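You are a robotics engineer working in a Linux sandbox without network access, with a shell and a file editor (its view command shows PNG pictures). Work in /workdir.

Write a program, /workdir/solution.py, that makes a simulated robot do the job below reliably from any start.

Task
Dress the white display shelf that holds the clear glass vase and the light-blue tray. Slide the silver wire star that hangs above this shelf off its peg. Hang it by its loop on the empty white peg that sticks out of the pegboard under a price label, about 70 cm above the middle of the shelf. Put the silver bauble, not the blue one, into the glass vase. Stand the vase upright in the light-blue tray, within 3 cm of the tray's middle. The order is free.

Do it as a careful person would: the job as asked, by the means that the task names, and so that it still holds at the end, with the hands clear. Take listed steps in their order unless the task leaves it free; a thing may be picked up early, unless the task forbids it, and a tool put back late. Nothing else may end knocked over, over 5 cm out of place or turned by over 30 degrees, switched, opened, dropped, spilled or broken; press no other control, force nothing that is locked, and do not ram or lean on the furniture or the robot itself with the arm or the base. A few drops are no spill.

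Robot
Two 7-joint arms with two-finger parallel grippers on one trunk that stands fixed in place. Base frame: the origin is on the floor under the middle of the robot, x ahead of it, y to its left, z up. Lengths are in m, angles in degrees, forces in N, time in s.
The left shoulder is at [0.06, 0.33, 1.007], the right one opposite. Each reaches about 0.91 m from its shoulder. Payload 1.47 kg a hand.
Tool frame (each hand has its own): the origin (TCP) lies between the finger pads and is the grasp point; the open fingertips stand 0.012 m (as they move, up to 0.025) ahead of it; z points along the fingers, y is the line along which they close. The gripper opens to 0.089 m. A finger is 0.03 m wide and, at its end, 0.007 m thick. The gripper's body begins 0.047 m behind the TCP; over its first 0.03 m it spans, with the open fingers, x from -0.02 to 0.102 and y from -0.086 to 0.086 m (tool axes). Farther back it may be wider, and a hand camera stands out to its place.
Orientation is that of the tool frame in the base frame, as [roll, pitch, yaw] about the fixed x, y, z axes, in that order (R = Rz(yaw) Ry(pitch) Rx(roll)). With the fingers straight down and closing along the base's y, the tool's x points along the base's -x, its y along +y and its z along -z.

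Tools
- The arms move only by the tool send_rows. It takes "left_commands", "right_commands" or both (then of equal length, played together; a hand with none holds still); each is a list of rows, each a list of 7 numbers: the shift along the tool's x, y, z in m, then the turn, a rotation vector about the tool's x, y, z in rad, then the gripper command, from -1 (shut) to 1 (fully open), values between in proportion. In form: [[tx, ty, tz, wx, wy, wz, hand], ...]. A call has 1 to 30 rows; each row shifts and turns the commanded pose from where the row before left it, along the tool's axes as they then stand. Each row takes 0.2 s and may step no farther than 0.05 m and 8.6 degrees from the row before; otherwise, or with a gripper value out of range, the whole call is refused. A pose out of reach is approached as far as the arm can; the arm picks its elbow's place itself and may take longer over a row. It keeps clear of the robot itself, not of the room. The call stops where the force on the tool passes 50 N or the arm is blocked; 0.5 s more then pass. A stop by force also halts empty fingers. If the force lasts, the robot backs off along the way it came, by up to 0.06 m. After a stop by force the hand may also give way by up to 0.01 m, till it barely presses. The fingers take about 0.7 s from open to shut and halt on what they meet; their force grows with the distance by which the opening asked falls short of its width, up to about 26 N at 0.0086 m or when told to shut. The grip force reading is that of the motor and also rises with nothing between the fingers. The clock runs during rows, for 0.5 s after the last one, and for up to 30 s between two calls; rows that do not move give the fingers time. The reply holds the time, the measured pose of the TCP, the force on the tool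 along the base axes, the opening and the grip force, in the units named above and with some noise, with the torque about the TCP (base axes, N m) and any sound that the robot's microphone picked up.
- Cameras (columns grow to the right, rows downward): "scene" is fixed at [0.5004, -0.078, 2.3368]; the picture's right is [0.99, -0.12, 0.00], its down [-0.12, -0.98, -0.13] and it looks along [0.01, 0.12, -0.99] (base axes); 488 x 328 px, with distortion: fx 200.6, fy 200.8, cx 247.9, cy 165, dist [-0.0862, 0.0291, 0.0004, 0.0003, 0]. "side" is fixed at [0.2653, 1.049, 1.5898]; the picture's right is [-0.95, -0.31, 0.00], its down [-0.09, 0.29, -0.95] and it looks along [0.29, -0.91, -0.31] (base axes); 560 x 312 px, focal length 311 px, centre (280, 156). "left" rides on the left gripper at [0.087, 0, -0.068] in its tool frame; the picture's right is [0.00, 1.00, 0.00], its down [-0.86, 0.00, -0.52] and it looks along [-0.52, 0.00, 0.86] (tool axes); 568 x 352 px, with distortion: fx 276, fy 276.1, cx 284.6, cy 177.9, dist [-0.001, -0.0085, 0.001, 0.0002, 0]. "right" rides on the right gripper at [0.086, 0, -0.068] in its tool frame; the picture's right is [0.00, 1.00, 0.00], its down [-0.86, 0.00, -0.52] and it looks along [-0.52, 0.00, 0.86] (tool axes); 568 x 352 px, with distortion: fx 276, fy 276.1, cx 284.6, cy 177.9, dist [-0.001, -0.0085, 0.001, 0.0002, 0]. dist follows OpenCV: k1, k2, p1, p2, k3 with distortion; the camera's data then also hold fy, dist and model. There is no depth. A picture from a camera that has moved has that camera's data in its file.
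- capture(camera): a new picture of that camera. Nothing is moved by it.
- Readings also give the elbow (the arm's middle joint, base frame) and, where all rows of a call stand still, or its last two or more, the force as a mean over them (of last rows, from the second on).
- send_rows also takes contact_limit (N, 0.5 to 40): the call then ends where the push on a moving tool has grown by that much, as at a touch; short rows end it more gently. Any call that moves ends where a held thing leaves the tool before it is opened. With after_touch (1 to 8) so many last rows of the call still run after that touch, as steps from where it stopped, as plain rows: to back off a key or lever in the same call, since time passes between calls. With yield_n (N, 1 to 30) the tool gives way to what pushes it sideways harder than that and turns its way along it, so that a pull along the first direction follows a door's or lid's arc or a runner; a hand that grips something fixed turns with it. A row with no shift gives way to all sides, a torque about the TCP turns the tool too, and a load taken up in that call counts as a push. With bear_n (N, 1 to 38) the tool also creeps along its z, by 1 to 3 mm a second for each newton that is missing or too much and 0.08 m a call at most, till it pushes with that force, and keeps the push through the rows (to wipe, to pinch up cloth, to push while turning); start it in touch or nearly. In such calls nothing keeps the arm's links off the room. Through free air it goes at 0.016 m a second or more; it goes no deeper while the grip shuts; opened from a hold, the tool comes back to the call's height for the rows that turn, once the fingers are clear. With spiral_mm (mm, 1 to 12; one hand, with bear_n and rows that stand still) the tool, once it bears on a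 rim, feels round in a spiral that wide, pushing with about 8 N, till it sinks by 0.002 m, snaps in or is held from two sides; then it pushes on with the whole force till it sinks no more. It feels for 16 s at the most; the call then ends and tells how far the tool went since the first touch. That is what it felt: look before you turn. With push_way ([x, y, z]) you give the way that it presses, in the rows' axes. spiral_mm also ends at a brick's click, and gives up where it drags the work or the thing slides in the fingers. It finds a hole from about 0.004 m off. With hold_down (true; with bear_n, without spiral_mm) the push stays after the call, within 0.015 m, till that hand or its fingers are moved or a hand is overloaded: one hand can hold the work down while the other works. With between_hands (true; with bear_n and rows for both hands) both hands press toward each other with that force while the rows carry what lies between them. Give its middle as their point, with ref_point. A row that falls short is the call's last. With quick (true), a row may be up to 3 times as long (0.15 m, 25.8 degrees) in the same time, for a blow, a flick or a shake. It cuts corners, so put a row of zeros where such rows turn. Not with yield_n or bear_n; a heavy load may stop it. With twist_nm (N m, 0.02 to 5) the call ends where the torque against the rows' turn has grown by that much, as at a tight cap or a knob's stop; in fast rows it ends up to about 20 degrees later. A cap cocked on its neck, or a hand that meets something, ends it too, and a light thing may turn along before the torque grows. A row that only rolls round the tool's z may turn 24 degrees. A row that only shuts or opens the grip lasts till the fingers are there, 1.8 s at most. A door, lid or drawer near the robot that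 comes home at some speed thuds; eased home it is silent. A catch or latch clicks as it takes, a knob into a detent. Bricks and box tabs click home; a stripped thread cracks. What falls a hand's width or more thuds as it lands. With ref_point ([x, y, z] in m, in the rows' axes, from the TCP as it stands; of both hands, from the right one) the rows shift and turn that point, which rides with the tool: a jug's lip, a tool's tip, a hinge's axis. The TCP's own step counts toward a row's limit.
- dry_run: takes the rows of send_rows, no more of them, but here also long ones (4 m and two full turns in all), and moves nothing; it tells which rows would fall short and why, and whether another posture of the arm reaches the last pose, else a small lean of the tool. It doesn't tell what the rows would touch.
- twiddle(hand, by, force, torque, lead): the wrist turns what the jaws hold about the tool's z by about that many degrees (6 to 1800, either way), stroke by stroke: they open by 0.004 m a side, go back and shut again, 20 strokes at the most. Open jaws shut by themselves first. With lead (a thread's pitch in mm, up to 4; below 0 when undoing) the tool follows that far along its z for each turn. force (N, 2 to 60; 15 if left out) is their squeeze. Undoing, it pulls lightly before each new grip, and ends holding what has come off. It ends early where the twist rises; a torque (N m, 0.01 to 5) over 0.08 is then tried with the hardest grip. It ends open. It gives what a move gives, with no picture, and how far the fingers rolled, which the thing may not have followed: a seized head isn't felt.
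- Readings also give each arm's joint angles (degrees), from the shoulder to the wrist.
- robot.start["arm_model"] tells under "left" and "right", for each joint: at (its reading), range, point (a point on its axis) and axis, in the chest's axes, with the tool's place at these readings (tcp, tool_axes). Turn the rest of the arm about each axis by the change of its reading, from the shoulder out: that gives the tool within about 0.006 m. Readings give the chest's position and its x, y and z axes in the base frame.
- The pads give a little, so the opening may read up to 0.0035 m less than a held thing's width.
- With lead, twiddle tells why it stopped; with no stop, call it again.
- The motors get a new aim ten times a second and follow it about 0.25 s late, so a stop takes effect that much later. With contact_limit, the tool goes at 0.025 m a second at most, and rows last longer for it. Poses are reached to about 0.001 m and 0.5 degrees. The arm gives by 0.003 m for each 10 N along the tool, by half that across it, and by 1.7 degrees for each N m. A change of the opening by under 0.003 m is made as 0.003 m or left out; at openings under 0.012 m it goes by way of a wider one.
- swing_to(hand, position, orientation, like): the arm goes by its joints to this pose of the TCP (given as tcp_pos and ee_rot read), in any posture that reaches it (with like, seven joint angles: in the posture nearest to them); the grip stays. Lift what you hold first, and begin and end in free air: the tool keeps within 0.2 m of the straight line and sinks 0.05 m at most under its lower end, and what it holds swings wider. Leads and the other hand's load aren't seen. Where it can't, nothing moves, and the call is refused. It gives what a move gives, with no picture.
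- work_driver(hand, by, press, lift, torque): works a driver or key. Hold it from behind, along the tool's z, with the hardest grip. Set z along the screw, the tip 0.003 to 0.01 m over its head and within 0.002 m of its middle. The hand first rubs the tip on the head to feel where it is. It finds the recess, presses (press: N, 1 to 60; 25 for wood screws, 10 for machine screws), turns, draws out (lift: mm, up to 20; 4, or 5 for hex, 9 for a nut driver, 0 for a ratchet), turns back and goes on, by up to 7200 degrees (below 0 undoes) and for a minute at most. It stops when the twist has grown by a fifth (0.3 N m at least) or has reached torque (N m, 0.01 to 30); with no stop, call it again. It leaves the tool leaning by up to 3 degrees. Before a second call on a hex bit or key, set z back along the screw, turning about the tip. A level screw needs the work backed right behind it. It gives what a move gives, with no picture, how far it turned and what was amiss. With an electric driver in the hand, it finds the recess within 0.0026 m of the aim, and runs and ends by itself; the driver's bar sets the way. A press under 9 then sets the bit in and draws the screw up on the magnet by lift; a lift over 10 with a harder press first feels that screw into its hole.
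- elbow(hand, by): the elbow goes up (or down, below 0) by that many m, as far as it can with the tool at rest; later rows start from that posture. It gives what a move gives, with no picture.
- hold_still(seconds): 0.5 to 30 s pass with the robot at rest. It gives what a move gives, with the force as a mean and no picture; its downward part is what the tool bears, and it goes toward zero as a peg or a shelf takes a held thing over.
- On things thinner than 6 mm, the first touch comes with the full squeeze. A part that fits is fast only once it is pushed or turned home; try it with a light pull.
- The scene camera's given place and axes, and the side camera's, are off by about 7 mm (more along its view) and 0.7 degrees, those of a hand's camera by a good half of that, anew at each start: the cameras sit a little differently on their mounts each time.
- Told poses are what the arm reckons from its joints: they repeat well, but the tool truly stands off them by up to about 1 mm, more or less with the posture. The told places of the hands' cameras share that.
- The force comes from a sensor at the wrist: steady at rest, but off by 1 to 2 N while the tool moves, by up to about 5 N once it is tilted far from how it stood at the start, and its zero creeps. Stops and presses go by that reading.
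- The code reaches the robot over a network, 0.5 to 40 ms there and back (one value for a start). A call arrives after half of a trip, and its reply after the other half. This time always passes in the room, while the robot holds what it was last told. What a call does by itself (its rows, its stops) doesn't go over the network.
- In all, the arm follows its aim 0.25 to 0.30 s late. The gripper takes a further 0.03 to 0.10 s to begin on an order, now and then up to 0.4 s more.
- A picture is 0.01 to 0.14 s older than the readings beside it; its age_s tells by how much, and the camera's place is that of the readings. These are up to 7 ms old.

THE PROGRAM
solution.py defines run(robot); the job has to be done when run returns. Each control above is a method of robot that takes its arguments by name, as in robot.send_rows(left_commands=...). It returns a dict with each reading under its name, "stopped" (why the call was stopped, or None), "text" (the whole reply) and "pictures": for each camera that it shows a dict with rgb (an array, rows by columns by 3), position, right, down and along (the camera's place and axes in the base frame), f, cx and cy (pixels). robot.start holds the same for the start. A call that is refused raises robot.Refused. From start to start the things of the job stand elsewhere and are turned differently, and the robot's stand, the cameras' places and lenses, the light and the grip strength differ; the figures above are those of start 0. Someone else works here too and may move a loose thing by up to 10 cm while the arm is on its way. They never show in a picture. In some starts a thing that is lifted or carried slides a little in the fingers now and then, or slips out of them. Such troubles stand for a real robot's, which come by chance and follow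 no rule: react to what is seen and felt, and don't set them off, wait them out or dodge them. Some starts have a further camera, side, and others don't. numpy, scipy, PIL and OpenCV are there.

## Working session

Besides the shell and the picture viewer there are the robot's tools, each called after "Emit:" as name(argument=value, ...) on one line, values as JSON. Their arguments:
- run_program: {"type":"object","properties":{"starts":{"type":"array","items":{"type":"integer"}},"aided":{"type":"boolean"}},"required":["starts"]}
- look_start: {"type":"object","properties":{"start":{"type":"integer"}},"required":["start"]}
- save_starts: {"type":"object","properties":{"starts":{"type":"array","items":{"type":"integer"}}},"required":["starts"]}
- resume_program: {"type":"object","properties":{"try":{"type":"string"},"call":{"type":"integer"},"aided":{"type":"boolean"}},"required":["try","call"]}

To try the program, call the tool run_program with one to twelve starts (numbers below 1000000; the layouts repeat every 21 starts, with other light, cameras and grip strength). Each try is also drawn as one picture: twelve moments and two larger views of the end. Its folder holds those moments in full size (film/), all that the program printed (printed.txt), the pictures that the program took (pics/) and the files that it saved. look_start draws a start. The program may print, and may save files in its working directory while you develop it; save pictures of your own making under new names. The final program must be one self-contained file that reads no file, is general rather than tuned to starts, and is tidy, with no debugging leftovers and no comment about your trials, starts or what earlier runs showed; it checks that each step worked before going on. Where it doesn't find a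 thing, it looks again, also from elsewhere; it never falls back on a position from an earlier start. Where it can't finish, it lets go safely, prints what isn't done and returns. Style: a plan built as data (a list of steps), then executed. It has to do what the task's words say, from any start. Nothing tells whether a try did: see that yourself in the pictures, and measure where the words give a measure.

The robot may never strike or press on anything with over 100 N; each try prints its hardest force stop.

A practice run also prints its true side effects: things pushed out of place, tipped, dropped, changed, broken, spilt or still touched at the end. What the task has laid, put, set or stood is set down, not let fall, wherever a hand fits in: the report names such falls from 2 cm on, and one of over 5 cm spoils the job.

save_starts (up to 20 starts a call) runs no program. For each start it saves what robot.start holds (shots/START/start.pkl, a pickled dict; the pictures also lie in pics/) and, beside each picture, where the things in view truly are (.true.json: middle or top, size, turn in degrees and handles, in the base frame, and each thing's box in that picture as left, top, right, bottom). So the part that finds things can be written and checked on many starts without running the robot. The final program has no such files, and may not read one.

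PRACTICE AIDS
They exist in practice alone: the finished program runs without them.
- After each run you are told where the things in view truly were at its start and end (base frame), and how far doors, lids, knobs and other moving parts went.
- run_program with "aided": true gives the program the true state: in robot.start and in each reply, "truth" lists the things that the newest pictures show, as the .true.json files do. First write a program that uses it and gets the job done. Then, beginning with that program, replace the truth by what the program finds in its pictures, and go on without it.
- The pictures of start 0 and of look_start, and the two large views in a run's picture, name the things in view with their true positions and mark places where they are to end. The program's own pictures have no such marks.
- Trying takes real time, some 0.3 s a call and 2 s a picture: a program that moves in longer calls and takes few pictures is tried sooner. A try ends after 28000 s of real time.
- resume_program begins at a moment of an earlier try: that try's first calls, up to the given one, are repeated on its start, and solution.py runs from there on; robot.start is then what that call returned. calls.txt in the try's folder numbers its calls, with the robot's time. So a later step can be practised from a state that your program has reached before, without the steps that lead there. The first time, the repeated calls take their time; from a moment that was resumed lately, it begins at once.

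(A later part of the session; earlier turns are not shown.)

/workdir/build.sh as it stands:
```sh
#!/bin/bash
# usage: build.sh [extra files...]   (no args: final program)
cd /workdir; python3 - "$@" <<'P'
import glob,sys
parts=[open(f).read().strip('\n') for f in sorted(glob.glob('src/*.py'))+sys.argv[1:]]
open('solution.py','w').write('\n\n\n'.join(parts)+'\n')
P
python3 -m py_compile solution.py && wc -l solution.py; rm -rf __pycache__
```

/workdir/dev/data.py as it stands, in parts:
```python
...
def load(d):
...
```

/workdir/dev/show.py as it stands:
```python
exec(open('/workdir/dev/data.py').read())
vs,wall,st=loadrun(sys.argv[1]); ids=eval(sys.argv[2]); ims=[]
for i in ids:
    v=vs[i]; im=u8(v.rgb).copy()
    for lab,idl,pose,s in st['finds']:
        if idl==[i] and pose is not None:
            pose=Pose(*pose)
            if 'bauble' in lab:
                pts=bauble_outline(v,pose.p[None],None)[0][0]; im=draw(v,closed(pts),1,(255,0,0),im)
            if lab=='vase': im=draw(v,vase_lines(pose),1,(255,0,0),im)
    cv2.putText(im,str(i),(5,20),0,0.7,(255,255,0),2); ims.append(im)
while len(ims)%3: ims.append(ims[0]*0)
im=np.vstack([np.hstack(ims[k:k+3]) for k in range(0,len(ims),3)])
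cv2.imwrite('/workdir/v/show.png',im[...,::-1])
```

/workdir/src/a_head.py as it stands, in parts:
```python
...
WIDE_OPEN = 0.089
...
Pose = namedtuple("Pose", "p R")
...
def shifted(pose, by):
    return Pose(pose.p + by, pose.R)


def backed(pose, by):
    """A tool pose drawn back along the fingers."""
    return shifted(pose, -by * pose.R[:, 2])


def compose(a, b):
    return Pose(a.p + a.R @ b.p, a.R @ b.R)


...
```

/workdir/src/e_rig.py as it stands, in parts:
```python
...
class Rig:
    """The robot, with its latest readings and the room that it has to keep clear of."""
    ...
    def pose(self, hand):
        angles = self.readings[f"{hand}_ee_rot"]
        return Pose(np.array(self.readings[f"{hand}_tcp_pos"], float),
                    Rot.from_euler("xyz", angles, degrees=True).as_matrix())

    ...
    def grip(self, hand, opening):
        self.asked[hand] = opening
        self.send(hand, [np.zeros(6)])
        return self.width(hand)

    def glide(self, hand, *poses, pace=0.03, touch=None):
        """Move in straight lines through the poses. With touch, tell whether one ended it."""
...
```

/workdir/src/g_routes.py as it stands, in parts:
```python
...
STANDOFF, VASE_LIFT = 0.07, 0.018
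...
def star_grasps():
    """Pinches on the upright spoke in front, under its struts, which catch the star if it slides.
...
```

```bash
cd /workdir; awk '/== take_star/{f=1} f{print}' runs/032_start104/log.txt | grep -v "predicted\|hold_still" | cut -c1-250; python3 dev/show.py 032_start104 "[29,30,31,32,33,34,35]"
```

```text
== take_star
== seize star
== reach star
   choose ('left', 'right') 240 ('left', np.float64(4.9)) 5.6s
85 t 234.8 left 1 rows lim None [0.3586, 0.5348, 1.1776] q [10, -51, -24, 128, -32, 72, 2] F [0.1, 0.3, -0.3] w 0.0178 g 0.1 sv0.138 
86 t 240.8 left 27 rows lim None [0.5126, 0.4824, 1.2746] q [56, -76, -55, 134, -111, 23, -127] F [-0.2, -0.8, 0.0] w 0.0178 g 0.1 sv0.068 
87 shot 28 left reach
== spot star
   find star [28] [0.5963, 0.4851, 1.2233] [-0.1, -0.1, 0.1] s0.75 0.8s
88 t 243.3 left 1 rows lim None [0.5112, 0.4841, 1.2751] q [55, -76, -55, 134, -108, 22, -130] F [-0.3, -0.5, 0.1] w 0.0178 g 0.1 sv0.066 
90 t 248.0 left 15 rows lim 4 [0.5814, 0.484, 1.2757] q [69, -72, -61, 123, -119, 24, -123] F [0.0, -0.6, -0.1] w 0.0178 g 0.1 sv0.074 
91 t 249.2 left 1 rows lim None [0.5814, 0.4835, 1.2756] q [69, -72, -61, 123, -119, 24, -123] F [-0.3, -1.3, -0.2] w 0.0033 g 25.7 sv0.074 
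92 t 250.4 left 3 rows lim None [0.5812, 0.4847, 1.2865] q [69, -72, -60, 122, -116, 24, -125] F [-0.1, -0.3, -2.2] w 0.0033 g 25.6 sv0.073 
== slide_star_off
== regard
94 shot 29 left regard
   find held [29] [0.5965, 0.4856, 1.2353] [-0.4, -0.0, -0.1] s0.47 4.3s
      slip star [-0.1, 1.0, 0.2] [-0.1, -0.1, -0.2] s0.47
== ease_star
95 t 260.6 left 18 rows lim 3 [0.4311, 0.4841, 1.3051] q [44, -84, -45, 142, -87, 26, -144] F [-0.5, -0.8, -1.7] w 0.0033 g 25.1 sv0.073 
== regard
96 shot 30 left regard
   find held [30] [0.4465, 0.4851, 1.2533] [-0.5, -0.1, -0.1] s0.47 1.8s
      slip star [-0.0, 0.2, -0.0] [-0.1, -0.0, -0.1] s0.47
== hang_star
== bring_star_before new peg
== ease_star
97 t 276.0 left 30 rows lim 3 [0.4533, 0.1907, 1.3053] q [50, -51, -13, 141, -100, 43, -86] F [-0.3, -0.7, -1.7] w 0.0033 g 24.9 sv0.101 
98 t 277.0 left 1 rows lim 3 [0.4567, 0.1811, 1.3053] q [51, -49, -12, 140, -101, 43, -84] F [-0.3, -0.6, -1.9] w 0.0033 g 25.5 sv0.102 
99 t 283.7 left 3 rows lim None [0.4567, 0.1814, 1.3052] q [51, -49, -12, 140, -101, 43, -84] F [-0.4, -0.5, -0.3] w 0.0063 g 12.4 sv0.102 
FORCED SLIP 1
100 t 291.1 left 18 rows lim 3 [0.5025, 0.0414, 1.2803] q [54, -22, -4, 124, -101, 51, -62] F [-0.8, -0.6, -0.3] w 0.0059 g 12.4 sv0.118 
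== regard
101 shot 31 left regard
   choose ['right'] 200 ('right', np.float64(2.9)) 1.2s
102 t 295.2 right 12 rows lim None [0.3527, -0.1697, 1.354] q [57, -71, -20, 152, 5, 3, -18] F [-1.2, 0.8, -0.3] w 0.0888 g 0.1 sv0.127 
103 shot 32 right regard
   find held [31, 32] [0.5073, 0.0251, 1.2316] [-19.4, 20.0, 8.7] s0.14 9.3s
      slip star [64.7, 22.9, -19.5] [-6.0, 20.6, 6.2] s0.14
   choose ['right'] 200 ('right', np.float64(1.0)) 1.7s
104 t 301.4 right 5 rows lim None [0.3176, -0.1956, 1.4247] q [50, -68, -14, 132, 3, 33, -15] F [-0.9, 0.8, -0.3] w 0.0888 g 0.1 sv0.133 
105 shot 33 right regard
   find held [31, 32, 33] [0.5032, 0.0336, 1.2293] [-26.7, 23.4, 11.7] s0.11 6.3s
      slip star [66.9, 62.0, -39.1] [-13.4, 24.3, 8.7] s0.11
   find held [33] [0.4989, 0.0448, 1.2519] [-16.5, -12.2, 22.9] s0.16 2.9s
      slip star [-83.1, 13.5, 13.9] [-3.1, -9.5, 24.0] s0.16
   choose ['right'] 200 ('right', np.float64(5.7)) 1.1s
106 t 310.3 right 6 rows lim None [0.3606, -0.1835, 1.3228] q [60, -76, -23, 160, 15, -6, -10] F [-2.1, 0.5, 0.2] w 0.0888 g 0.0 sv0.107 
107 shot 34 right regard
   find held [31, 32, 33, 34] [0.5223, 0.0568, 1.2176] [-10.3, 0.7, 48.9] s0.33 12.6s
      slip star [-11.3, 8.5, -8.8] [2.5, 6.3, 48.3] s0.33
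   find held [34] [0.5156, 0.0484, 1.2204] [-9.1, -0.8, 52.5] s0.56 3.2s
      slip star [-22.5, -7.9, -5.2] [3.6, 5.2, 52.0] s0.56
108 t 323.2 right 13 rows lim None [0.3341, -0.5535, 1.1807] q [2, -58, -31, 132, -16, 64, -21] F [0.0, 0.7, 0.0] w 0.0888 g 0.1 sv0.136 
== bring_star_before new peg
== ease_star
109 t 331.0 left 29 rows lim 3 [0.5006, 0.133, 1.2876] q [80, -26, -58, 96, -151, -37, -57] F [0.3, -0.8, 0.2] w 0.0059 g 12.9 sv0.071 
== ease_star
110 t 339.2 left 22 rows lim 3 [0.6439, 0.0881, 1.2672] q [133, -38, -101, 78, -145, -26, -68] F [0.0, -0.6, 0.0] w 0.0059 g 12.9 sv0.054 
112 t 341.2 left 1 rows lim None [0.6436, 0.0873, 1.2605] q [132, -39, -100, 79, -145, -25, -70] F [-0.6, -0.8, 0.3] w 0.0059 g 12.7 sv0.056 
114 t 343.2 left 1 rows lim None [0.6447, 0.0871, 1.2593] q [132, -39, -99, 80, -145, -25, -70] F [-0.1, -0.6, 0.3] w 0.0059 g 12.7 sv0.056 
116 t 345.1 left 1 rows lim None [0.6441, 0.0887, 1.2587] q [132, -40, -100, 79, -145, -26, -70] F [0.1, -1.1, -0.2] w 0.0059 g 13.5 sv0.056 
118 t 347.1 left 1 rows lim None [0.6436, 0.0878, 1.2574] q [132, -39, -100, 80, -145, -25, -69] F [-0.4, -1.2, 0.3] w 0.0059 g 12.7 sv0.056 
120 t 349.1 left 1 rows lim None [0.645, 0.0883, 1.2564] q [132, -40, -99, 80, -145, -25, -70] F [-0.3, -1.2, -0.2] w 0.0059 g 13.2 sv0.057 
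122 t 351.0 left 1 rows lim None [0.6437, 0.0882, 1.2552] q [131, -40, -98, 81, -145, -24, -70] F [0.1, -0.9, 0.1] w 0.0059 g 12.9 sv0.058 
124 t 352.9 left 1 rows lim None [0.6437, 0.088, 1.2551] q [132, -40, -100, 80, -145, -26, -70] F [-0.3, -1.2, 0.3] w 0.0059 g 12.4 sv0.056 
126 t 354.8 left 1 rows lim None [0.6445, 0.0869, 1.2535] q [132, -40, -99, 80, -145, -25, -70] F [-0.2, -1.1, 0.2] w 0.0056 g 12.9 sv0.057 
128 t 356.7 left 1 rows lim None [0.644, 0.0884, 1.2536] q [130, -40, -98, 81, -145, -24, -71] F [-0.3, -1.0, -0.1] w 0.0056 g 12.5 sv0.058 
130 t 358.6 left 1 rows lim None [0.6429, 0.0873, 1.2526] q [130, -40, -98, 82, -145, -24, -71] F [0.4, -1.7, 3.3] w 0.0052 g 12.1 sv0.058 
== release
132 t 360.7 left 1 rows lim None [0.6437, 0.0871, 1.2516] q [131, -40, -99, 81, -145, -24, -71] F [-0.1, -2.3, 2.9] w 0.0196 g 0.0 sv0.058 
133 t 362.2 left 14 rows lim 5 [0.6361, 0.0959, 1.2531] q [128, -40, -96, 83, -145, -24, -71] F [-0.1, -2.1, 2.5] w 0.0196 g 0.0 sv0.060 stopped in row 4 (left hand): the force on the tool changed by as much as was asked; the commanded pose now lies 
== check_star
== spot star
   choose ('left', 'right') 200 ('right', np.float64(1.6)) 11.8s
134 t 375.3 right 19 rows lim None [0.4681, -0.019, 1.2709] q [-3, -16, 43, 144, 16, -56, 6] F [-1.8, 0.8, -0.1] w 0.0888 g 0.1 sv0.070 
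135 shot 35 right spot
   find star [35] [0.6574, 0.1084, 1.1956] [4.9, 0.7, -4.4] s0.68 0.4s
== clear_hands
136 t 381.8 left 29 rows lim None [0.5064, 0.0894, 1.2709] q [91, -38, -64, 112, -133, -18, -65] F [2.6, -3.2, 3.3] w 0.0196 g 0.0 sv0.074 stopped in row 5 (left hand): the force on the tool passed its limit at 71 N (the readings are from after the s
   !! clear_hands the left arm was stopped: stopped in row 5 (left hand): the force on the tool passed its limit at 71 N (the readings are from after the stop); the commanded pose is now the measured one
```

View /workdir/v/show.png

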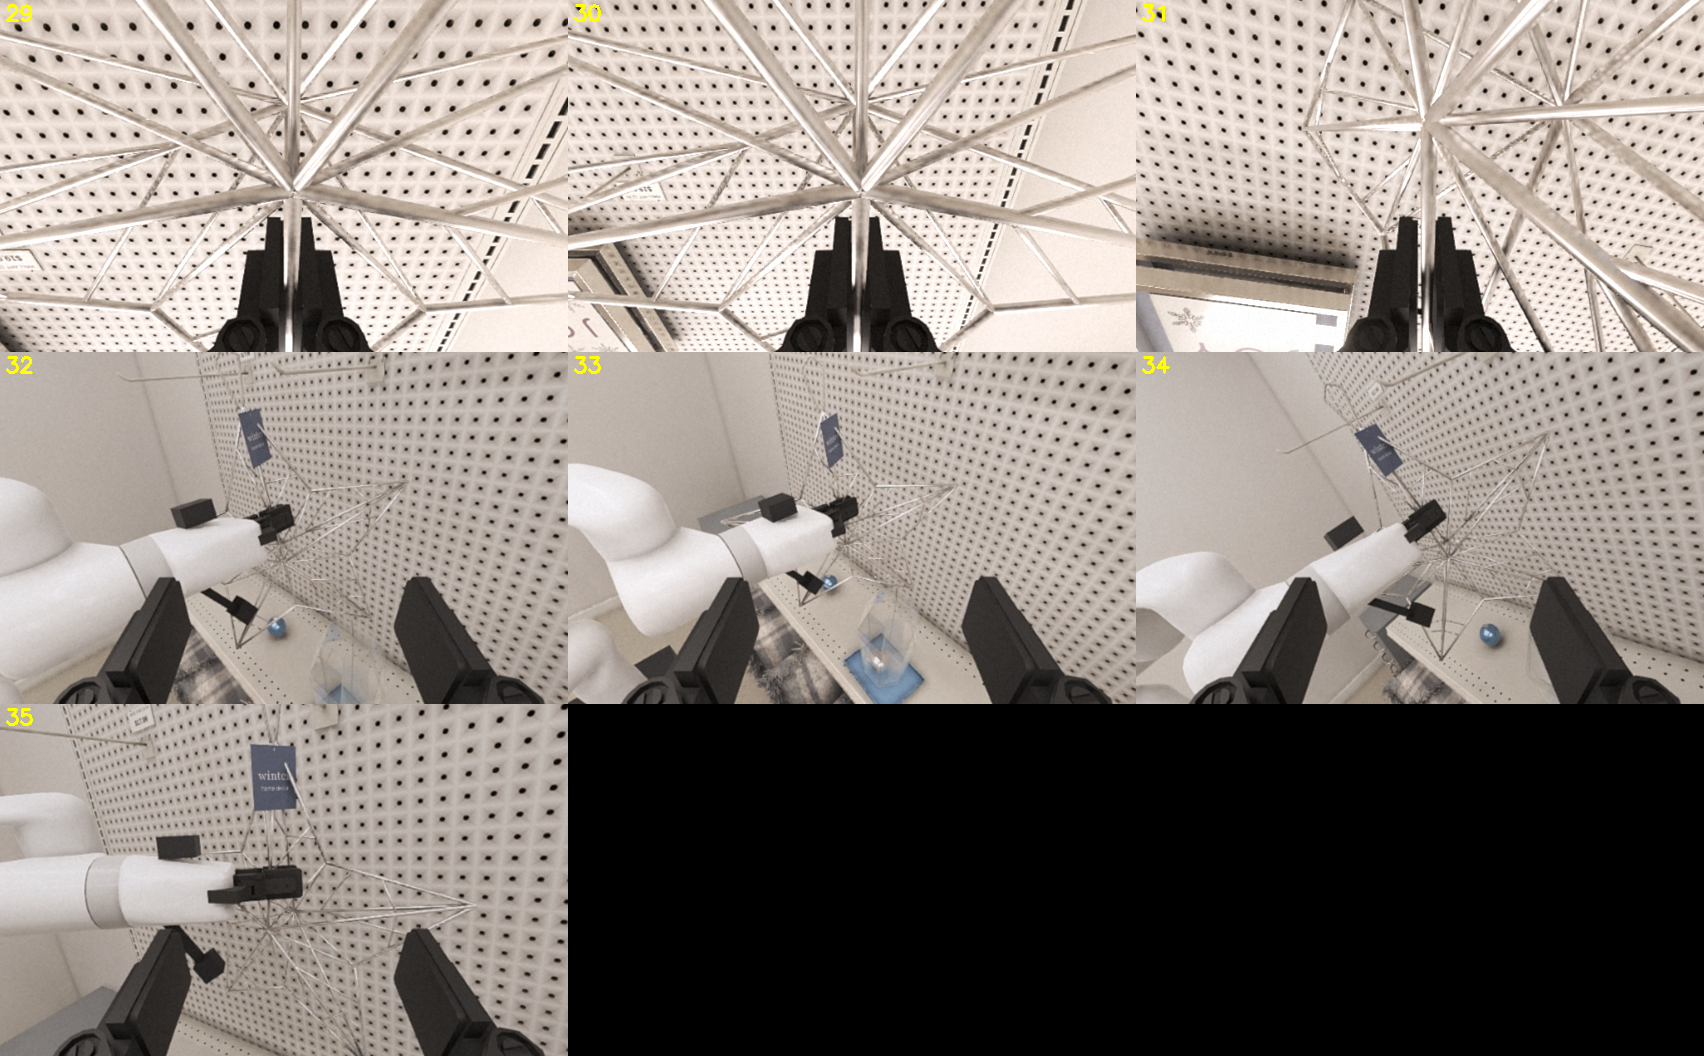

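```bash
cd /workdir; awk '/== take_star/{f=1} f{print}' runs/032_start107/log.txt | grep -v "predicted\|hold_still\|shot\|1 rows\|choose \[" | cut -c1-200 | head -90
```

```text
== take_star
== seize star
== reach star
   choose ('left', 'right') 240 ('left', np.float64(7.1)) 15.7s
103 t 292.0 left 30 rows lim None [0.3896, 0.7401, 1.3378] q [-27, -27, -26, 119, 101, 31, 64] F [-0.1, 0.2, -0.2] w 0.0177 g 0.1 sv0.082 
104 t 294.0 left 7 rows lim None [0.5135, 0.4845, 1.2748] q [-17, -35, -4, 133, 109, 21, 66] F [0.0, 0.0, 0.0] w 0.0177 g 0.0 sv0.063 
== spot star
   find star [35] [0.595, 0.4832, 1.2194] [0.1, 0.2, -0.3] s0.91 1.3s
108 t 301.1 left 15 rows lim 4 [0.5801, 0.4826, 1.2715] q [-17, -22, 0, 123, 119, 21, 58] F [0.3, 0.0, -0.4] w 0.0177 g 0.1 sv0.064 
110 t 303.3 left 3 rows lim None [0.5808, 0.4827, 1.2838] q [-17, -22, -1, 122, 116, 20, 62] F [-0.1, 0.0, -1.6] w 0.0032 g 25.4 sv0.062 
== slide_star_off
== regard
   find held [36] [0.596, 0.4835, 1.2321] [0.3, -0.1, 0.1] s0.59 1.7s
      slip star [-0.8, -0.5, 0.4] [0.1, -0.3, 0.5] s0.59
== ease_star
113 t 313.5 left 17 rows lim 3 [0.432, 0.4815, 1.3027] q [-19, -52, -6, 142, 86, 23, 89] F [0.3, -0.1, -2.1] w 0.0032 g 25.4 sv0.068 
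== regard
   find held [37] [0.4459, 0.4826, 1.2483] [0.2, 0.7, 0.0] s0.56 4.3s
      slip star [2.2, 0.3, -2.8] [0.0, 0.8, -0.1] s0.56
== hang_star
== bring_star_before new peg
== ease_star
115 t 328.8 left 30 rows lim 3 [0.4654, 0.1921, 1.3037] q [-9, -50, 25, 138, 110, 13, 88] F [0.5, -0.2, -1.8] w 0.0032 g 25.6 sv0.052 
116 t 330.6 left 3 rows lim 3 [0.4742, 0.1651, 1.3032] q [-16, -48, 35, 132, 118, 6, 87] F [0.1, 0.1, -2.0] w 0.0032 g 25.6 sv0.048 
117 t 332.4 left 3 rows lim None [0.4744, 0.1655, 1.3024] q [-16, -48, 35, 132, 118, 6, 87] F [0.0, -0.3, 0.0] w 0.0032 g 18.4 sv0.048 
FORCED SLIP 1
118 t 337.2 left 12 rows lim 3 [0.4995, 0.0858, 1.2803] q [-41, -48, 68, 114, 126, -16, 96] F [0.0, -0.1, -1.7] w 0.0032 g 18.7 sv0.065 
== regard
120 t 341.7 right 13 rows lim None [0.3562, -0.1458, 1.3547] q [68, -71, -25, 148, 11, 7, -47] F [-3.3, -0.7, -1.1] w 0.0887 g 0.0 sv0.127 
   find held [38, 39] [0.4926, 0.0886, 1.2232] [0.1, 17.8, 0.6] s0.30 6.2s
      slip star [53.8, 1.7, -14.7] [0.2, 17.8, 0.6] s0.30
122 t 348.1 right 5 rows lim None [0.3111, -0.1418, 1.4212] q [44, -63, -6, 133, 14, 26, -20] F [-3.3, -0.2, -0.6] w 0.0887 g 0.0 sv0.132 
   find held [38, 39, 40] [0.4922, 0.0888, 1.2237] [0.4, 17.6, 0.8] s0.30 10.9s
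      slip star [52.7, 0.6, -13.9] [0.5, 17.6, 0.9] s0.30
   find held [40] [0.4885, 0.0856, 1.2282] [0.6, 17.4, 0.9] s0.34 2.4s
      slip star [48.0, -3.6, -9.1] [0.8, 17.4, 0.9] s0.34
124 t 358.7 right 7 rows lim None [0.4068, -0.1064, 1.3204] q [88, -70, -43, 147, -4, -2, -69] F [-3.3, -0.3, -0.6] w 0.0887 g 0.1 sv0.130 
   find held [38, 39, 40, 41] [0.4924, 0.0883, 1.2235] [0.3, 17.6, 0.8] s0.31 11.1s
      slip star [52.9, 0.6, -14.1] [0.4, 17.7, 0.8] s0.31
   find held [41] [0.4903, 0.0843, 1.226] [0.1, 17.5, 0.3] s0.44 1.5s
      slip star [50.4, -3.1, -11.5] [0.3, 17.6, 0.4] s0.44
126 t 372.8 right 17 rows lim None [0.3283, -0.5474, 1.1929] q [1, -44, -23, 119, -21, 82, -12] F [-0.7, -0.2, 0.4] w 0.0887 g 0.1 sv0.132 
== bring_star_before new peg
   !! bring_star_before there is no free way for the star
   !! hang_star there is no free way for the star
== let_go_if_lost
== slide_star_off
== regard
   find held [42] [0.5083, 0.0744, 1.2289] [-9.3, 24.1, 16.9] s0.35 1.6s
      slip star [37.0, 43.7, -10.2] [-6.7, 6.7, 17.8] s0.35
128 t 379.4 right 14 rows lim None [0.3299, -0.1641, 1.3738] q [56, -71, -17, 145, 25, 17, -42] F [-3.4, -0.7, -0.5] w 0.0887 g 0.2 sv0.122 
   find held [42, 43] [0.4968, 0.0876, 1.2234] [-0.1, 14.6, 0.4] s0.25 4.2s
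      slip star [-5.4, 4.8, 0.7] [-0.2, -2.9, 0.1] s0.25
   find held [43] [0.4909, 0.0845, 1.2291] [0.5, 17.2, 0.3] s0.37 1.4s
      slip star [-0.4, -0.8, 3.4] [0.3, -0.3, -0.0] s0.37
130 t 386.6 right 6 rows lim None [0.2896, -0.1422, 1.4228] q [38, -65, -2, 133, 23, 30, -23] F [-3.0, -0.9, -1.1] w 0.0887 g 0.0 sv0.129 
   find held [42, 43, 44] [0.4934, 0.089, 1.2249] [0.8, 17.1, 1.2] s0.28 7.0s
      slip star [1.8, 3.0, -0.8] [0.8, -0.4, 0.8] s0.28
   find held [44] [0.4892, 0.0849, 1.2282] [0.1, 17.6, 0.5] s0.37 1.6s
      slip star [-0.3, 1.3, 1.8] [-0.0, 0.1, 0.2] s0.37
132 t 396.3 right 4 rows lim None [0.3214, -0.0976, 1.3587] q [39, -62, 6, 148, 35, 4, -14] F [-3.6, -0.8, -1.0] w 0.0887 g 0.1 sv0.094 
   find held [42, 43, 44, 45] [0.4901, 0.0856, 1.2275] [0.2, 17.5, 0.6] s0.29 7.0s
      slip star [0.0, 1.5, 1.3] [0.2, -0.0, 0.3] s0.29
   find held [45] [0.4881, 0.0846, 1.2282] [0.1, 17.6, 0.5] s0.41 1.7s
      slip star [-1.3, 0.9, 1.8] [0.0, 0.1, 0.2] s0.41
134 t 408.8 right 13 rows lim None [0.3487, -0.5484, 1.1875] q [-9, -55, -26, 136, -5, 55, -29] F [-1.4, -0.1, -0.6] w 0.0887 g 0.0 sv0.137 
== ease_star
135 t 410.9 left 4 rows lim 3 [0.4711, 0.0863, 1.2888] q [-33, -46, 64, 116, 126, -21, 94] F [0.3, -0.1, -2.1] w 0.0032 g 18.5 sv0.069 
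== regard
   find held [46] [0.4577, 0.0873, 1.2294] [-0.2, 17.1, 0.6] s0.27 1.8s
      slip star [-4.2, 3.6, -6.4] [-0.3, -0.5, 0.2] s0.27
137 t 417.6 right 12 rows lim None [0.2741, -0.1466, 1.3802] q [42, -76, -1, 149, 32, 16, -28] F [-3.7, -0.7, -0.9] w 0.0887 g 0.0 sv0.114 
   find held [46, 47] [0.4643, 0.0893, 1.2317] [0.4, 17.0, 0.4] s0.28 3.3s
      slip star [1.9, 2.9, -4.0] [0.2, -0.7, -0.2] s0.28
   find held [47] [0.4598, 0.0844, 1.2362] [0.2, 17.4, 0.1] s0.38 1.6s
      slip star [-0.8, -1.2, -0.1] [-0.0, -0.2, -0.4] s0.38
139 t 427.2 right 16 rows lim None [0.3237, -0.5612, 1.2071] q [-11, -48, -19, 125, -14, 70, -20] F [-1.1, 0.2, 0.4] w 0.0887 g 0.1 sv0.134 
== hang_star
== bring_star_before new peg
   !! bring_star_before there is no free way for the star
   !! hang_star there is no free way for the star
== let_go_if_lost
== slide_star_off
== regard
   find held [48] [0.4581, 0.0871, 1.2295] [-0.4, 17.3, 0.5] s0.28 1.7s
      slip star [-2.0, 5.2, -6.5] [-0.5, -0.1, 0.5] s0.28
141 t 433.9 right 13 rows lim None [0.2647, -0.1255, 1.395] q [35, -72, 5, 143, 30, 22, -23] F [-3.7, -0.7, -0.9] w 0.0887 g 0.0 sv0.122 
   find held [48, 49] [0.464, 0.0894, 1.232] [0.1, 17.1, 0.2] s0.29 3.5s
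      slip star [2.8, 5.3, -3.8] [-0.1, -0.4, 0.0] s0.29
   find held [49] [0.4596, 0.0858, 1.2371] [0.2, 17.3, 0.5] s0.42 1.6s
```

```bash
cd /workdir; awk '/== take_star/{f=1} f{print}' runs/032_start107/log.txt | grep -v "predicted\|hold_still\|shot\|1 rows\|choose \[\|find held\|slip star\| right " | cut -c1-200 | tail -48; for s in 95 97 98 99 100 101 103; do echo $s; grep "slip star" runs/032_start$s/log.txt | tail -2; done; grep -l "slip star" runs/0{1[5-9],2[0-3]}*/log.txt | while read f; do grep "slip star" $f | python3 -c "
import sys,re
for l in sys.stdin:
    a,b=[eval(x) for x in re.findall(r'\[[^\]]*\]',l)]
    if max(map(abs,a))>12 and float(l.split('s')[-1])>0.3: print('$f',l.strip())
"; done | head -40
```

```text
== bring_star_before old peg
== ease_star
148 t 473.2 left 30 rows lim 3 [0.4219, 0.3746, 1.29] q [-38, -65, 12, 157, 127, 49, 69] F [0.1, -0.2, -2.4] w 0.0032 g 18.6 sv0.102 
149 t 478.8 left 13 rows lim 3 [0.4206, 0.483, 1.3057] q [-46, -54, 5, 150, 124, 50, 64] F [0.1, -0.2, -2.4] w 0.0032 g 18.6 sv0.107 
== regard
== bring_star_before old peg
== ease_star
158 t 523.9 left 3 rows lim 3 [0.4215, 0.4837, 1.3069] q [-46, -54, 5, 150, 123, 49, 66] F [0.0, -0.1, -2.8] w 0.0032 g 18.2 sv0.107 
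== ease_star
159 t 529.6 left 15 rows lim 3 [0.5444, 0.4838, 1.2925] q [-48, -31, 18, 136, 142, 48, 49] F [0.0, -0.2, -2.4] w 0.0032 g 19.1 sv0.108 
== release
176 t 548.5 left 14 rows lim 5 [0.4772, 0.4847, 1.2586] q [-47, -43, 12, 150, 136, 53, 52] F [0.1, -0.2, -0.7] w 0.018 g 0.0 sv0.110 
== clear_hands
177 t 555.6 left 26 rows lim None [0.3524, 0.5337, 1.1778] q [-42, -43, 3, 129, 6, 67, -32] F [-0.2, -0.1, -0.8] w 0.018 g 0.3 sv0.138 
== take_star
== seize star
== reach star
   choose ('left', 'right') 240 ('left', np.float64(5.8)) 6.9s
180 t 572.9 left 28 rows lim None [0.4644, 0.4818, 1.2755] q [-59, -25, 4, 137, -74, -59, -117] F [-0.1, 0.1, -0.7] w 0.0177 g 0.1 sv0.085 
== spot star
   find star [56] [0.5479, 0.4851, 1.2196] [0.1, 0.1, -0.1] s0.84 0.5s
184 t 580.9 left 14 rows lim 4 [0.5322, 0.4837, 1.2718] q [-55, -16, 10, 130, -67, -52, -122] F [-0.2, -0.1, -0.7] w 0.0177 g 0.0 sv0.073 
186 t 583.2 left 3 rows lim None [0.5331, 0.4842, 1.283] q [-55, -16, 9, 128, -68, -51, -120] F [-0.2, -0.2, -2.3] w 0.0032 g 24.8 sv0.073 
== slide_star_off
== regard
== ease_star
189 t 591.6 left 14 rows lim 3 [0.4316, 0.4844, 1.3031] q [-61, -28, 0, 132, -82, -62, -107] F [0.1, -0.1, -2.6] w 0.0032 g 25.4 sv0.092 
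== regard
== hang_star
== bring_star_before new peg
== ease_star
191 t 607.1 left 30 rows lim 3 [0.4697, 0.2018, 1.3029] q [-55, -57, 27, 137, -75, -45, -85] F [0.0, 0.1, -2.9] w 0.0032 g 25.6 sv0.062 
192 t 612.5 left 13 rows lim 3 [0.5034, 0.1138, 1.2788] q [-58, -57, 42, 135, -60, -45, -92] F [0.3, -0.1, -2.4] w 0.0032 g 25.5 sv0.068 
== regard
== bring_star_before new peg
== ease_star
197 t 628.8 left 7 rows lim 3 [0.499, 0.0885, 1.2804] q [-56, -60, 44, 137, -51, -42, -90] F [-0.2, 0.3, -2.5] w 0.0032 g 25.7 sv0.070 
== ease_star
198 t 637.3 left 24 rows lim 3 [0.662, 0.0851, 1.2651] q [-82, -56, 70, 113, -36, -22, -93] F [0.1, -0.2, -2.5] w 0.0032 g 25.3 sv0.083 
== release
221 t 662.0 left 14 rows lim 5 [0.5918, 0.0844, 1.2458] q [-68, -63, 62, 127, -36, -23, -92] F [0.3, 0.1, -0.8] w 0.0188 g 0.1 sv0.084 
== check_star
== spot star
   choose ('left', 'right') 200 ('left', np.float64(1.4)) 1.3s
222 t 666.3 left 12 rows lim None [0.468, 0.0151, 1.3453] q [-37, -49, 56, 105, -3, 40, -61] F [0.2, 0.4, -0.6] w 0.0188 g 0.1 sv0.107 
   find star [61] [0.673, 0.0862, 1.1946] [-0.1, 0.2, -0.5] s0.77 0.5s
== clear_hands
224 t 671.9 left 16 rows lim None [0.3314, 0.5354, 1.1836] q [-32, -28, -25, 116, 33, 93, -67] F [0.0, 0.6, -0.7] w 0.0188 g 0.0 sv0.123 
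95
      slip star [41.0, -6.8, -6.3] [6.8, 17.6, 23.5] s0.28
      slip star [42.3, -5.8, -7.6] [7.2, 17.5, 24.3] s0.40
97
      slip star [41.5, 1.6, -11.9] [2.0, 13.0, 8.7] s0.36
      slip star [37.8, -2.2, -9.6] [2.5, 12.3, 9.3] s0.42
98
      slip star [-0.3, -4.6, 2.3] [-0.1, -0.0, -0.1] s0.39
      slip star [0.4, 3.0, -1.8] [-0.2, 0.3, 0.2] s0.41
99
      slip star [-2.2, 1.8, 1.2] [-0.1, -0.1, -0.0] s0.34
      slip star [-2.0, 2.0, -0.1] [0.2, -0.2, 0.1] s0.38
100
      slip star [6.6, 2.3, 4.3] [-1.8, 3.8, -4.4] s0.29
      slip star [3.3, -0.1, -0.9] [-0.3, 1.5, -2.7] s0.37
101
      slip star [2.4, 3.0, 2.7] [-0.0, -0.0, 0.3] s0.36
      slip star [2.4, 3.7, 3.2] [0.1, -0.1, 0.4] s0.38
103
      slip star [0.5, -0.2, -0.5] [0.1, 0.2, 0.1] s0.38
      slip star [8.9, -1.3, -0.4] [-0.2, 3.5, -1.5] s0.39
runs/018_start54/log.txt slip star [12.2, 0.7, -2.8] [-0.2, 3.4, -0.1] s0.52
runs/018_start55/log.txt slip star [20.4, 0.5, -5.3] [-0.1, 6.6, 0.9] s0.45
runs/018_start64/log.txt slip star [15.2, -2.4, -3.9] [0.5, 4.6, -0.2] s0.46
runs/023_start68/log.txt slip star [74.1, 2.5, -19.8] [-0.5, 21.8, 0.2] s0.40
runs/023_start68/log.txt slip star [18.2, -39.9, -5.5] [4.3, 3.6, -20.1] s0.32
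runs/023_start68/log.txt slip star [-29.2, 30.1, -12.9] [-10.9, -2.0, 18.5] s0.39
runs/023_start69/log.txt slip star [13.0, 0.7, -0.9] [-0.2, 3.5, -0.6] s0.47
runs/023_start71/log.txt slip star [22.8, 2.6, -2.9] [-0.5, 6.8, 0.6] s0.41
runs/023_start73/log.txt slip star [12.9, -1.8, -0.7] [0.1, 3.7, 0.3] s0.39
```

```bash
cd /workdir; sed -n 128,136p runs/032_start104/calls.txt; cat > dev/x_free.py <<'E'
import pickle
def run(robot):
    rig = Rig.__new__(Rig); rig.robot, rig.readings = robot, robot.start; rig.asked = dict(left=0.0, right=WIDE_OPEN); h = 'left'
    print('arm_model' in robot.start)
    def say(t):
        r = rig.readings; print(t, r['left_tcp_pos'], r['left_ee_rot'], r['left_force'], r['left_gripper_width'], r['stopped'])
    def shot():
        rig.readings = robot.capture(camera='left')
    now = rig.pose(h); say('start'); shot()
    rig.grip(h, 0.0196); say('open'); shot()
    t = rig.glide(h, backed(now, STANDOFF), pace=0.005, touch=5); say('back'); print(rig.readings['text']); shot()
    hub = np.array([0.657, 0.088, 1.194]); nominal = compose(Pose(hub, np.eye(3)), star_grasps()[0].pose)
    print(nominal.p, now.p)
    t = rig.glide(h, now, nominal, pace=0.005, touch=5); say('square'); shot()
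    if not t:
        t = rig.glide(h, backed(nominal, STANDOFF), pace=0.005, touch=5); say('back'); shot()
E
./build.sh dev/x_free.py
```

```text
128 356.7 s send_rows
129 357.8 s hold_still
130 358.6 s send_rows
131 359.8 s hold_still
132 360.7 s send_rows
133 362.2 s send_rows
134 375.3 s send_rows
135 375.3 s capture
136 381.8 s send_rows
1925 solution.py
```

Emit:
resume_program(try="032_start104", call=131)

```text
start 104: the program crashed; ended at 361 s after 3 calls; force stops 0; side effects: star is still touched; picture: runs/033_start104/film.png
truly, at the start (base frame, m): wire star middle [0.596, 0.484, 1.275], turned -90.0 degrees; picture peg top [0.69, 0.089, 1.458], turned -90.0 degrees; round bauble middle [0.755, 0.162, 0.797], turned -51.0 degrees; vase top [0.568, -0.269, 0.772], turned 145.0 degrees; faceted glass vase middle [0.568, -0.269, 0.904], turned 145.0 degrees; weighing tray floor top [0.575, -0.024, 0.762], turned 85.0 degrees; small glitter penguin middle [0.624, -0.563, 1.138], turned -60.0 degrees
truly, at the end (base frame, m): wire star middle [0.666, 0.097, 1.245], turned -92.0 degrees; picture peg top [0.69, 0.089, 1.458], turned -90.0 degrees; round bauble middle [0.563, -0.009, 0.808], turned -99.0 degrees; vase top [0.581, -0.021, 0.774], turned 149.0 degrees; faceted glass vase middle [0.581, -0.021, 0.906], turned 149.0 degrees; weighing tray floor top [0.575, -0.024, 0.762], turned 85.0 degrees; small glitter penguin middle [0.624, -0.563, 1.138], turned -60.0 degrees; small glitter penguin middle [0.691, -0.714, 1.138], turned -80.0 degrees
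True
start [0.6428, 0.0871, 1.2523] [-136.1, 83.2, 172.4] [0.3, -1.7, 3.1] 0.0052 None
open [0.6437, 0.0876, 1.2511] [-137.6, 83.1, 170.9] [0.0, -1.7, 1.2] 0.02 None
Traceback (most recent call last):
  File "solution.py", line 1920, in run
    t = rig.glide(h, backed(now, STANDOFF), pace=0.005, touch=5); say('back'); print(rig.readings['text']); shot()
  File "solution.py", line 953, in glide
    moves, at = [], self.pose(hand)
                    ~~~~~~~~~^^^^^^
  File "solution.py", line 917, in pose
    angles = self.readings[f"{hand}_ee_rot"]
             ~~~~~~~~~~~~~^^^^^^^^^^^^^^^^^^
KeyError: 'left_ee_rot'
```

```bash
cd /workdir; sed -i "s/rig.readings = robot.capture(camera='left')/robot.capture(camera='left')/" dev/x_free.py; ./build.sh dev/x_free.py
```

```text
1925 solution.py
```

Emit:
resume_program(try="032_start104", call=131)

```text
start 104: the program ran to its end; ended at 367 s after 7 calls; force stops 0; side effects: star is still touched; picture: runs/034_start104/film.png
truly, at the start (base frame, m): wire star middle [0.596, 0.484, 1.275], turned -90.0 degrees; picture peg top [0.69, 0.089, 1.458], turned -90.0 degrees; round bauble middle [0.755, 0.162, 0.797], turned -51.0 degrees; vase top [0.568, -0.269, 0.772], turned 145.0 degrees; faceted glass vase middle [0.568, -0.269, 0.904], turned 145.0 degrees; weighing tray floor top [0.575, -0.024, 0.762], turned 85.0 degrees; small glitter penguin middle [0.624, -0.563, 1.138], turned -60.0 degrees
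truly, at the end (base frame, m): wire star middle [0.662, 0.102, 1.246], turned -79.0 degrees; picture peg top [0.69, 0.089, 1.458], turned -90.0 degrees; round bauble middle [0.563, -0.009, 0.808], turned -99.0 degrees; vase top [0.581, -0.021, 0.774], turned 149.0 degrees; faceted glass vase middle [0.581, -0.021, 0.906], turned 149.0 degrees; weighing tray floor top [0.575, -0.024, 0.762], turned 85.0 degrees; small glitter penguin middle [0.624, -0.563, 1.138], turned -60.0 degrees; small glitter penguin middle [0.691, -0.714, 1.138], turned -80.0 degrees
True
start [0.6428, 0.0871, 1.2523] [-136.1, 83.2, 172.4] [0.3, -1.7, 3.1] 0.0052 None
open [0.644, 0.0876, 1.2512] [-137.7, 83.1, 170.9] [0.0, -1.7, 1.3] 0.02 None
back [0.6311, 0.1005, 1.2545] [-139.2, 83.3, 169.1] [0.2, -2.3, 2.6] 0.0196 stopped in row 6 (left hand): the force on the tool changed by as much as was asked; the commanded pose now lies on the row's line, as far along as the tool got
clock: 362.6
left_tcp_pos: [0.6311, 0.1005, 1.2545]
left_ee_rot: [-139.2, 83.3, 169.1]
left_force: [0.2, -2.3, 2.6]
left_ft_torque: [0.26, -0.01, -0.01]
left_gripper_width: 0.0196
left_grasp_force: 0.0
left_joint angles: [125.5, -40.0, -94.9, 84.5, -144.5, -24.4, -71.7]
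left_elbow: [0.2139, 0.456, 1.229]
right_tcp_pos: [0.3343, -0.5539, 1.1798]
right_ee_rot: [177.4, -37.3, -0.5]
right_force: [-0.1, 0.4, 0.1]
right_ft_torque: [-0.05, 0.0, -0.04]
right_gripper_width: 0.0888
right_grasp_force: 0.1
right_joint angles: [2.4, -57.6, -31.2, 131.9, -15.7, 64.4, -20.8]
right_elbow: [-0.1621, -0.366, 1.202]
left joints allow a turn about the tool's z of: [130.0, -280.0]
chest position: [0.0001, 0.0001, 1.0071]
chest axes: [[1.0, 0.0, 0.0], [0.0, 1.0, 0.0001], [0.0, -0.0001, 1.0]]
stopped in row 6 (left hand): the force on the tool changed by as much as was asked; the commanded pose now lies on the row's line, as far along as the tool got
[0.642      0.08718322 1.24599358] [0.6428 0.0871 1.2523]
square [0.6432, 0.0866, 1.2491] [-146.3, 85.3, 179.0] [-0.1, -1.6, 0.8] 0.02 stopped in row 20 (left hand): the force on the tool changed by as much as was asked; the commanded pose now lies on the row's line, as far along as the tool got
```

```bash
cd /workdir; ls runs/034_start104/pics runs/034_start104/film; python3 - <<'E'
import cv2,pickle,numpy as np,glob
sh=pickle.load(open('runs/032_start104/shots.pkl','rb'))
a=[cv2.resize(np.array(sh[i]['rgb'])[y:y+176,x:x+284,::-1],None,fx=3,fy=3,interpolation=cv2.INTER_CUBIC) for i,x,y in((35,60,110),(33,120,100))]
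f=sorted(glob.glob('runs/034_start104/pics/*left.png'))
b=[cv2.resize(cv2.imread(x),(852,528)) for x in (f[1],f[-1])]
cv2.imwrite('v/z.png',np.vstack([np.hstack(a),np.hstack(b)]))
E
```

```text
runs/034_start104/film:
00_359s.png
01_359s.png
02_359s.png
03_359s.png
04_359s.png
05_359s.png
06_367s.png
07_367s.png
08_367s.png
09_367s.png
10_367s.png
11_367s.png

runs/034_start104/pics:
165_left.json
165_left.png
167_left.json
167_left.png
169_left.json
169_left.png
171_left.json
171_left.png
```

View /workdir/v/z.png

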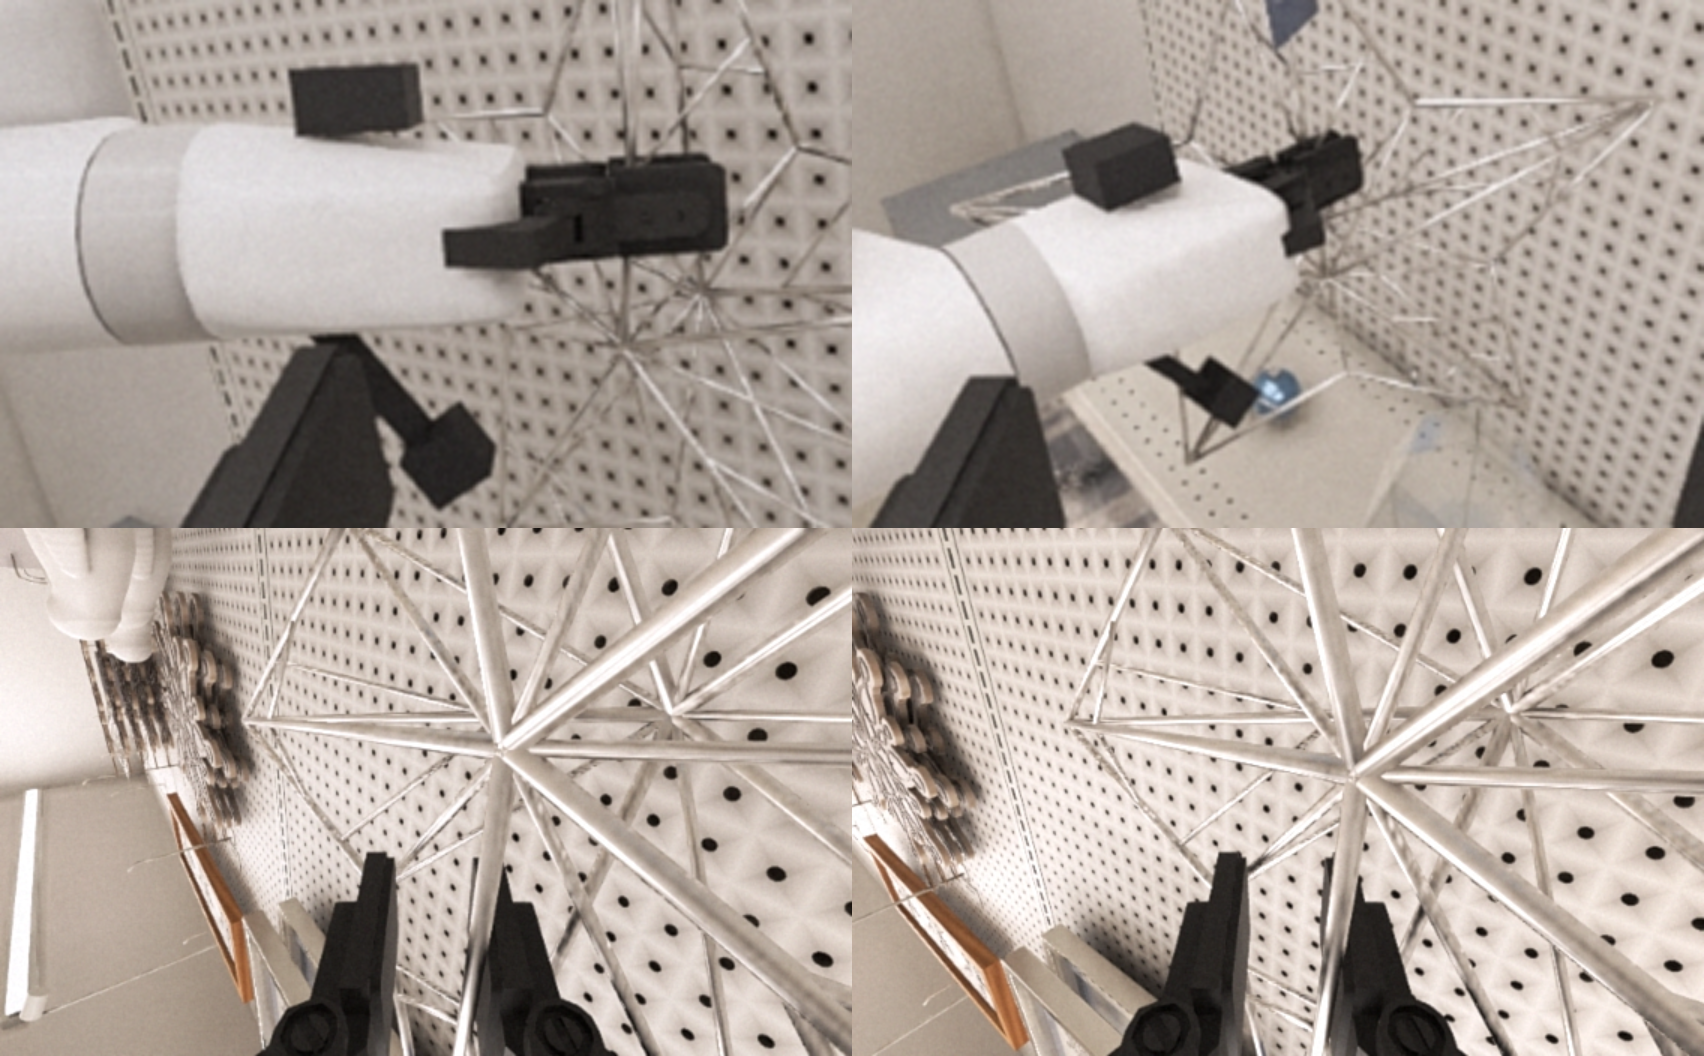

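```bash
cd /workdir; cat > dev/x_free.py <<'E'
def run(robot):
    rig = Rig.__new__(Rig); rig.robot, rig.readings = robot, robot.start; rig.asked = dict(left=0.0, right=WIDE_OPEN); h = 'left'
    def say(t):
        r = rig.readings; print(t, r['left_tcp_pos'], r['left_force'], r['left_ft_torque'], r['left_gripper_width'], (r['stopped'] or '')[:20])
    start = rig.pose(h); say('start')
    rig.grip(h, 0.0196); say('open')
    for aside in ((0, 0, 0), (0.008, 0, 0), (-0.008, 0, 0), (0, 0.02, 0), (0, -0.02, 0)):
        pose = shifted(start, start.R @ aside)
        t = rig.glide(h, pose, pace=0.005, touch=5); say(('aside', aside))
        t = rig.glide(h, backed(rig.pose(h), STANDOFF), pace=0.005, touch=5); say('   back')
        if not t: return
    for w in (0.012, 0.035):
        rig.glide(h, start, pace=0.005, touch=5); rig.grip(h, w); say(('w', w))
        t = rig.glide(h, backed(rig.pose(h), STANDOFF), pace=0.005, touch=5); say('   back')
        if not t: return
E
./build.sh dev/x_free.py
```

```text
1924 solution.py
```

Emit:
resume_program(try="032_start104", call=131)

```text
start 104: the program ran to its end; ended at 370 s after 7 calls; force stops 0; side effects: none; picture: runs/035_start104/film.png
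truly, at the start (base frame, m): wire star middle [0.596, 0.484, 1.275], turned -90.0 degrees; picture peg top [0.69, 0.089, 1.458], turned -90.0 degrees; round bauble middle [0.755, 0.162, 0.797], turned -51.0 degrees; vase top [0.568, -0.269, 0.772], turned 145.0 degrees; faceted glass vase middle [0.568, -0.269, 0.904], turned 145.0 degrees; weighing tray floor top [0.575, -0.024, 0.762], turned 85.0 degrees; small glitter penguin middle [0.624, -0.563, 1.138], turned -60.0 degrees
truly, at the end (base frame, m): wire star middle [0.66, 0.087, 1.245], turned -96.0 degrees; picture peg top [0.69, 0.089, 1.458], turned -90.0 degrees; round bauble middle [0.563, -0.009, 0.808], turned -99.0 degrees; vase top [0.581, -0.021, 0.774], turned 149.0 degrees; faceted glass vase middle [0.581, -0.021, 0.906], turned 149.0 degrees; weighing tray floor top [0.575, -0.024, 0.762], turned 85.0 degrees; small glitter penguin middle [0.624, -0.563, 1.138], turned -60.0 degrees; small glitter penguin middle [0.691, -0.714, 1.138], turned -80.0 degrees
start [0.6428, 0.0871, 1.2523] [0.3, -1.7, 3.1] [0.2, 0.0, -0.05] 0.0052 
open [0.6438, 0.087, 1.2514] [0.0, -2.3, 2.8] [0.27, -0.02, 0.01] 0.0196 
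('aside', (0, 0, 0)) [0.6421, 0.0868, 1.252] [0.2, -2.0, 2.6] [0.24, -0.04, -0.04] 0.0196 
   back [0.6345, 0.0984, 1.254] [-0.1, -1.6, 1.1] [0.15, 0.05, 0.05] 0.02 stopped in row 5 (le
('aside', (0.008, 0, 0)) [0.636, 0.0933, 1.2517] [0.2, -2.1, 2.7] [0.26, -0.01, -0.05] 0.0196 stopped in row 4 (le
   back [0.6317, 0.0987, 1.253] [0.2, -1.5, 1.4] [0.16, 0.02, -0.01] 0.0196 stopped in row 3 (le
('aside', (-0.008, 0, 0)) [0.6437, 0.0869, 1.2604] [0.0, -0.8, 0.3] [0.08, 0.04, -0.01] 0.02 
   back [0.6003, 0.1413, 1.2657] [-0.2, -1.1, 0.0] [0.07, 0.02, 0.04] 0.02
```

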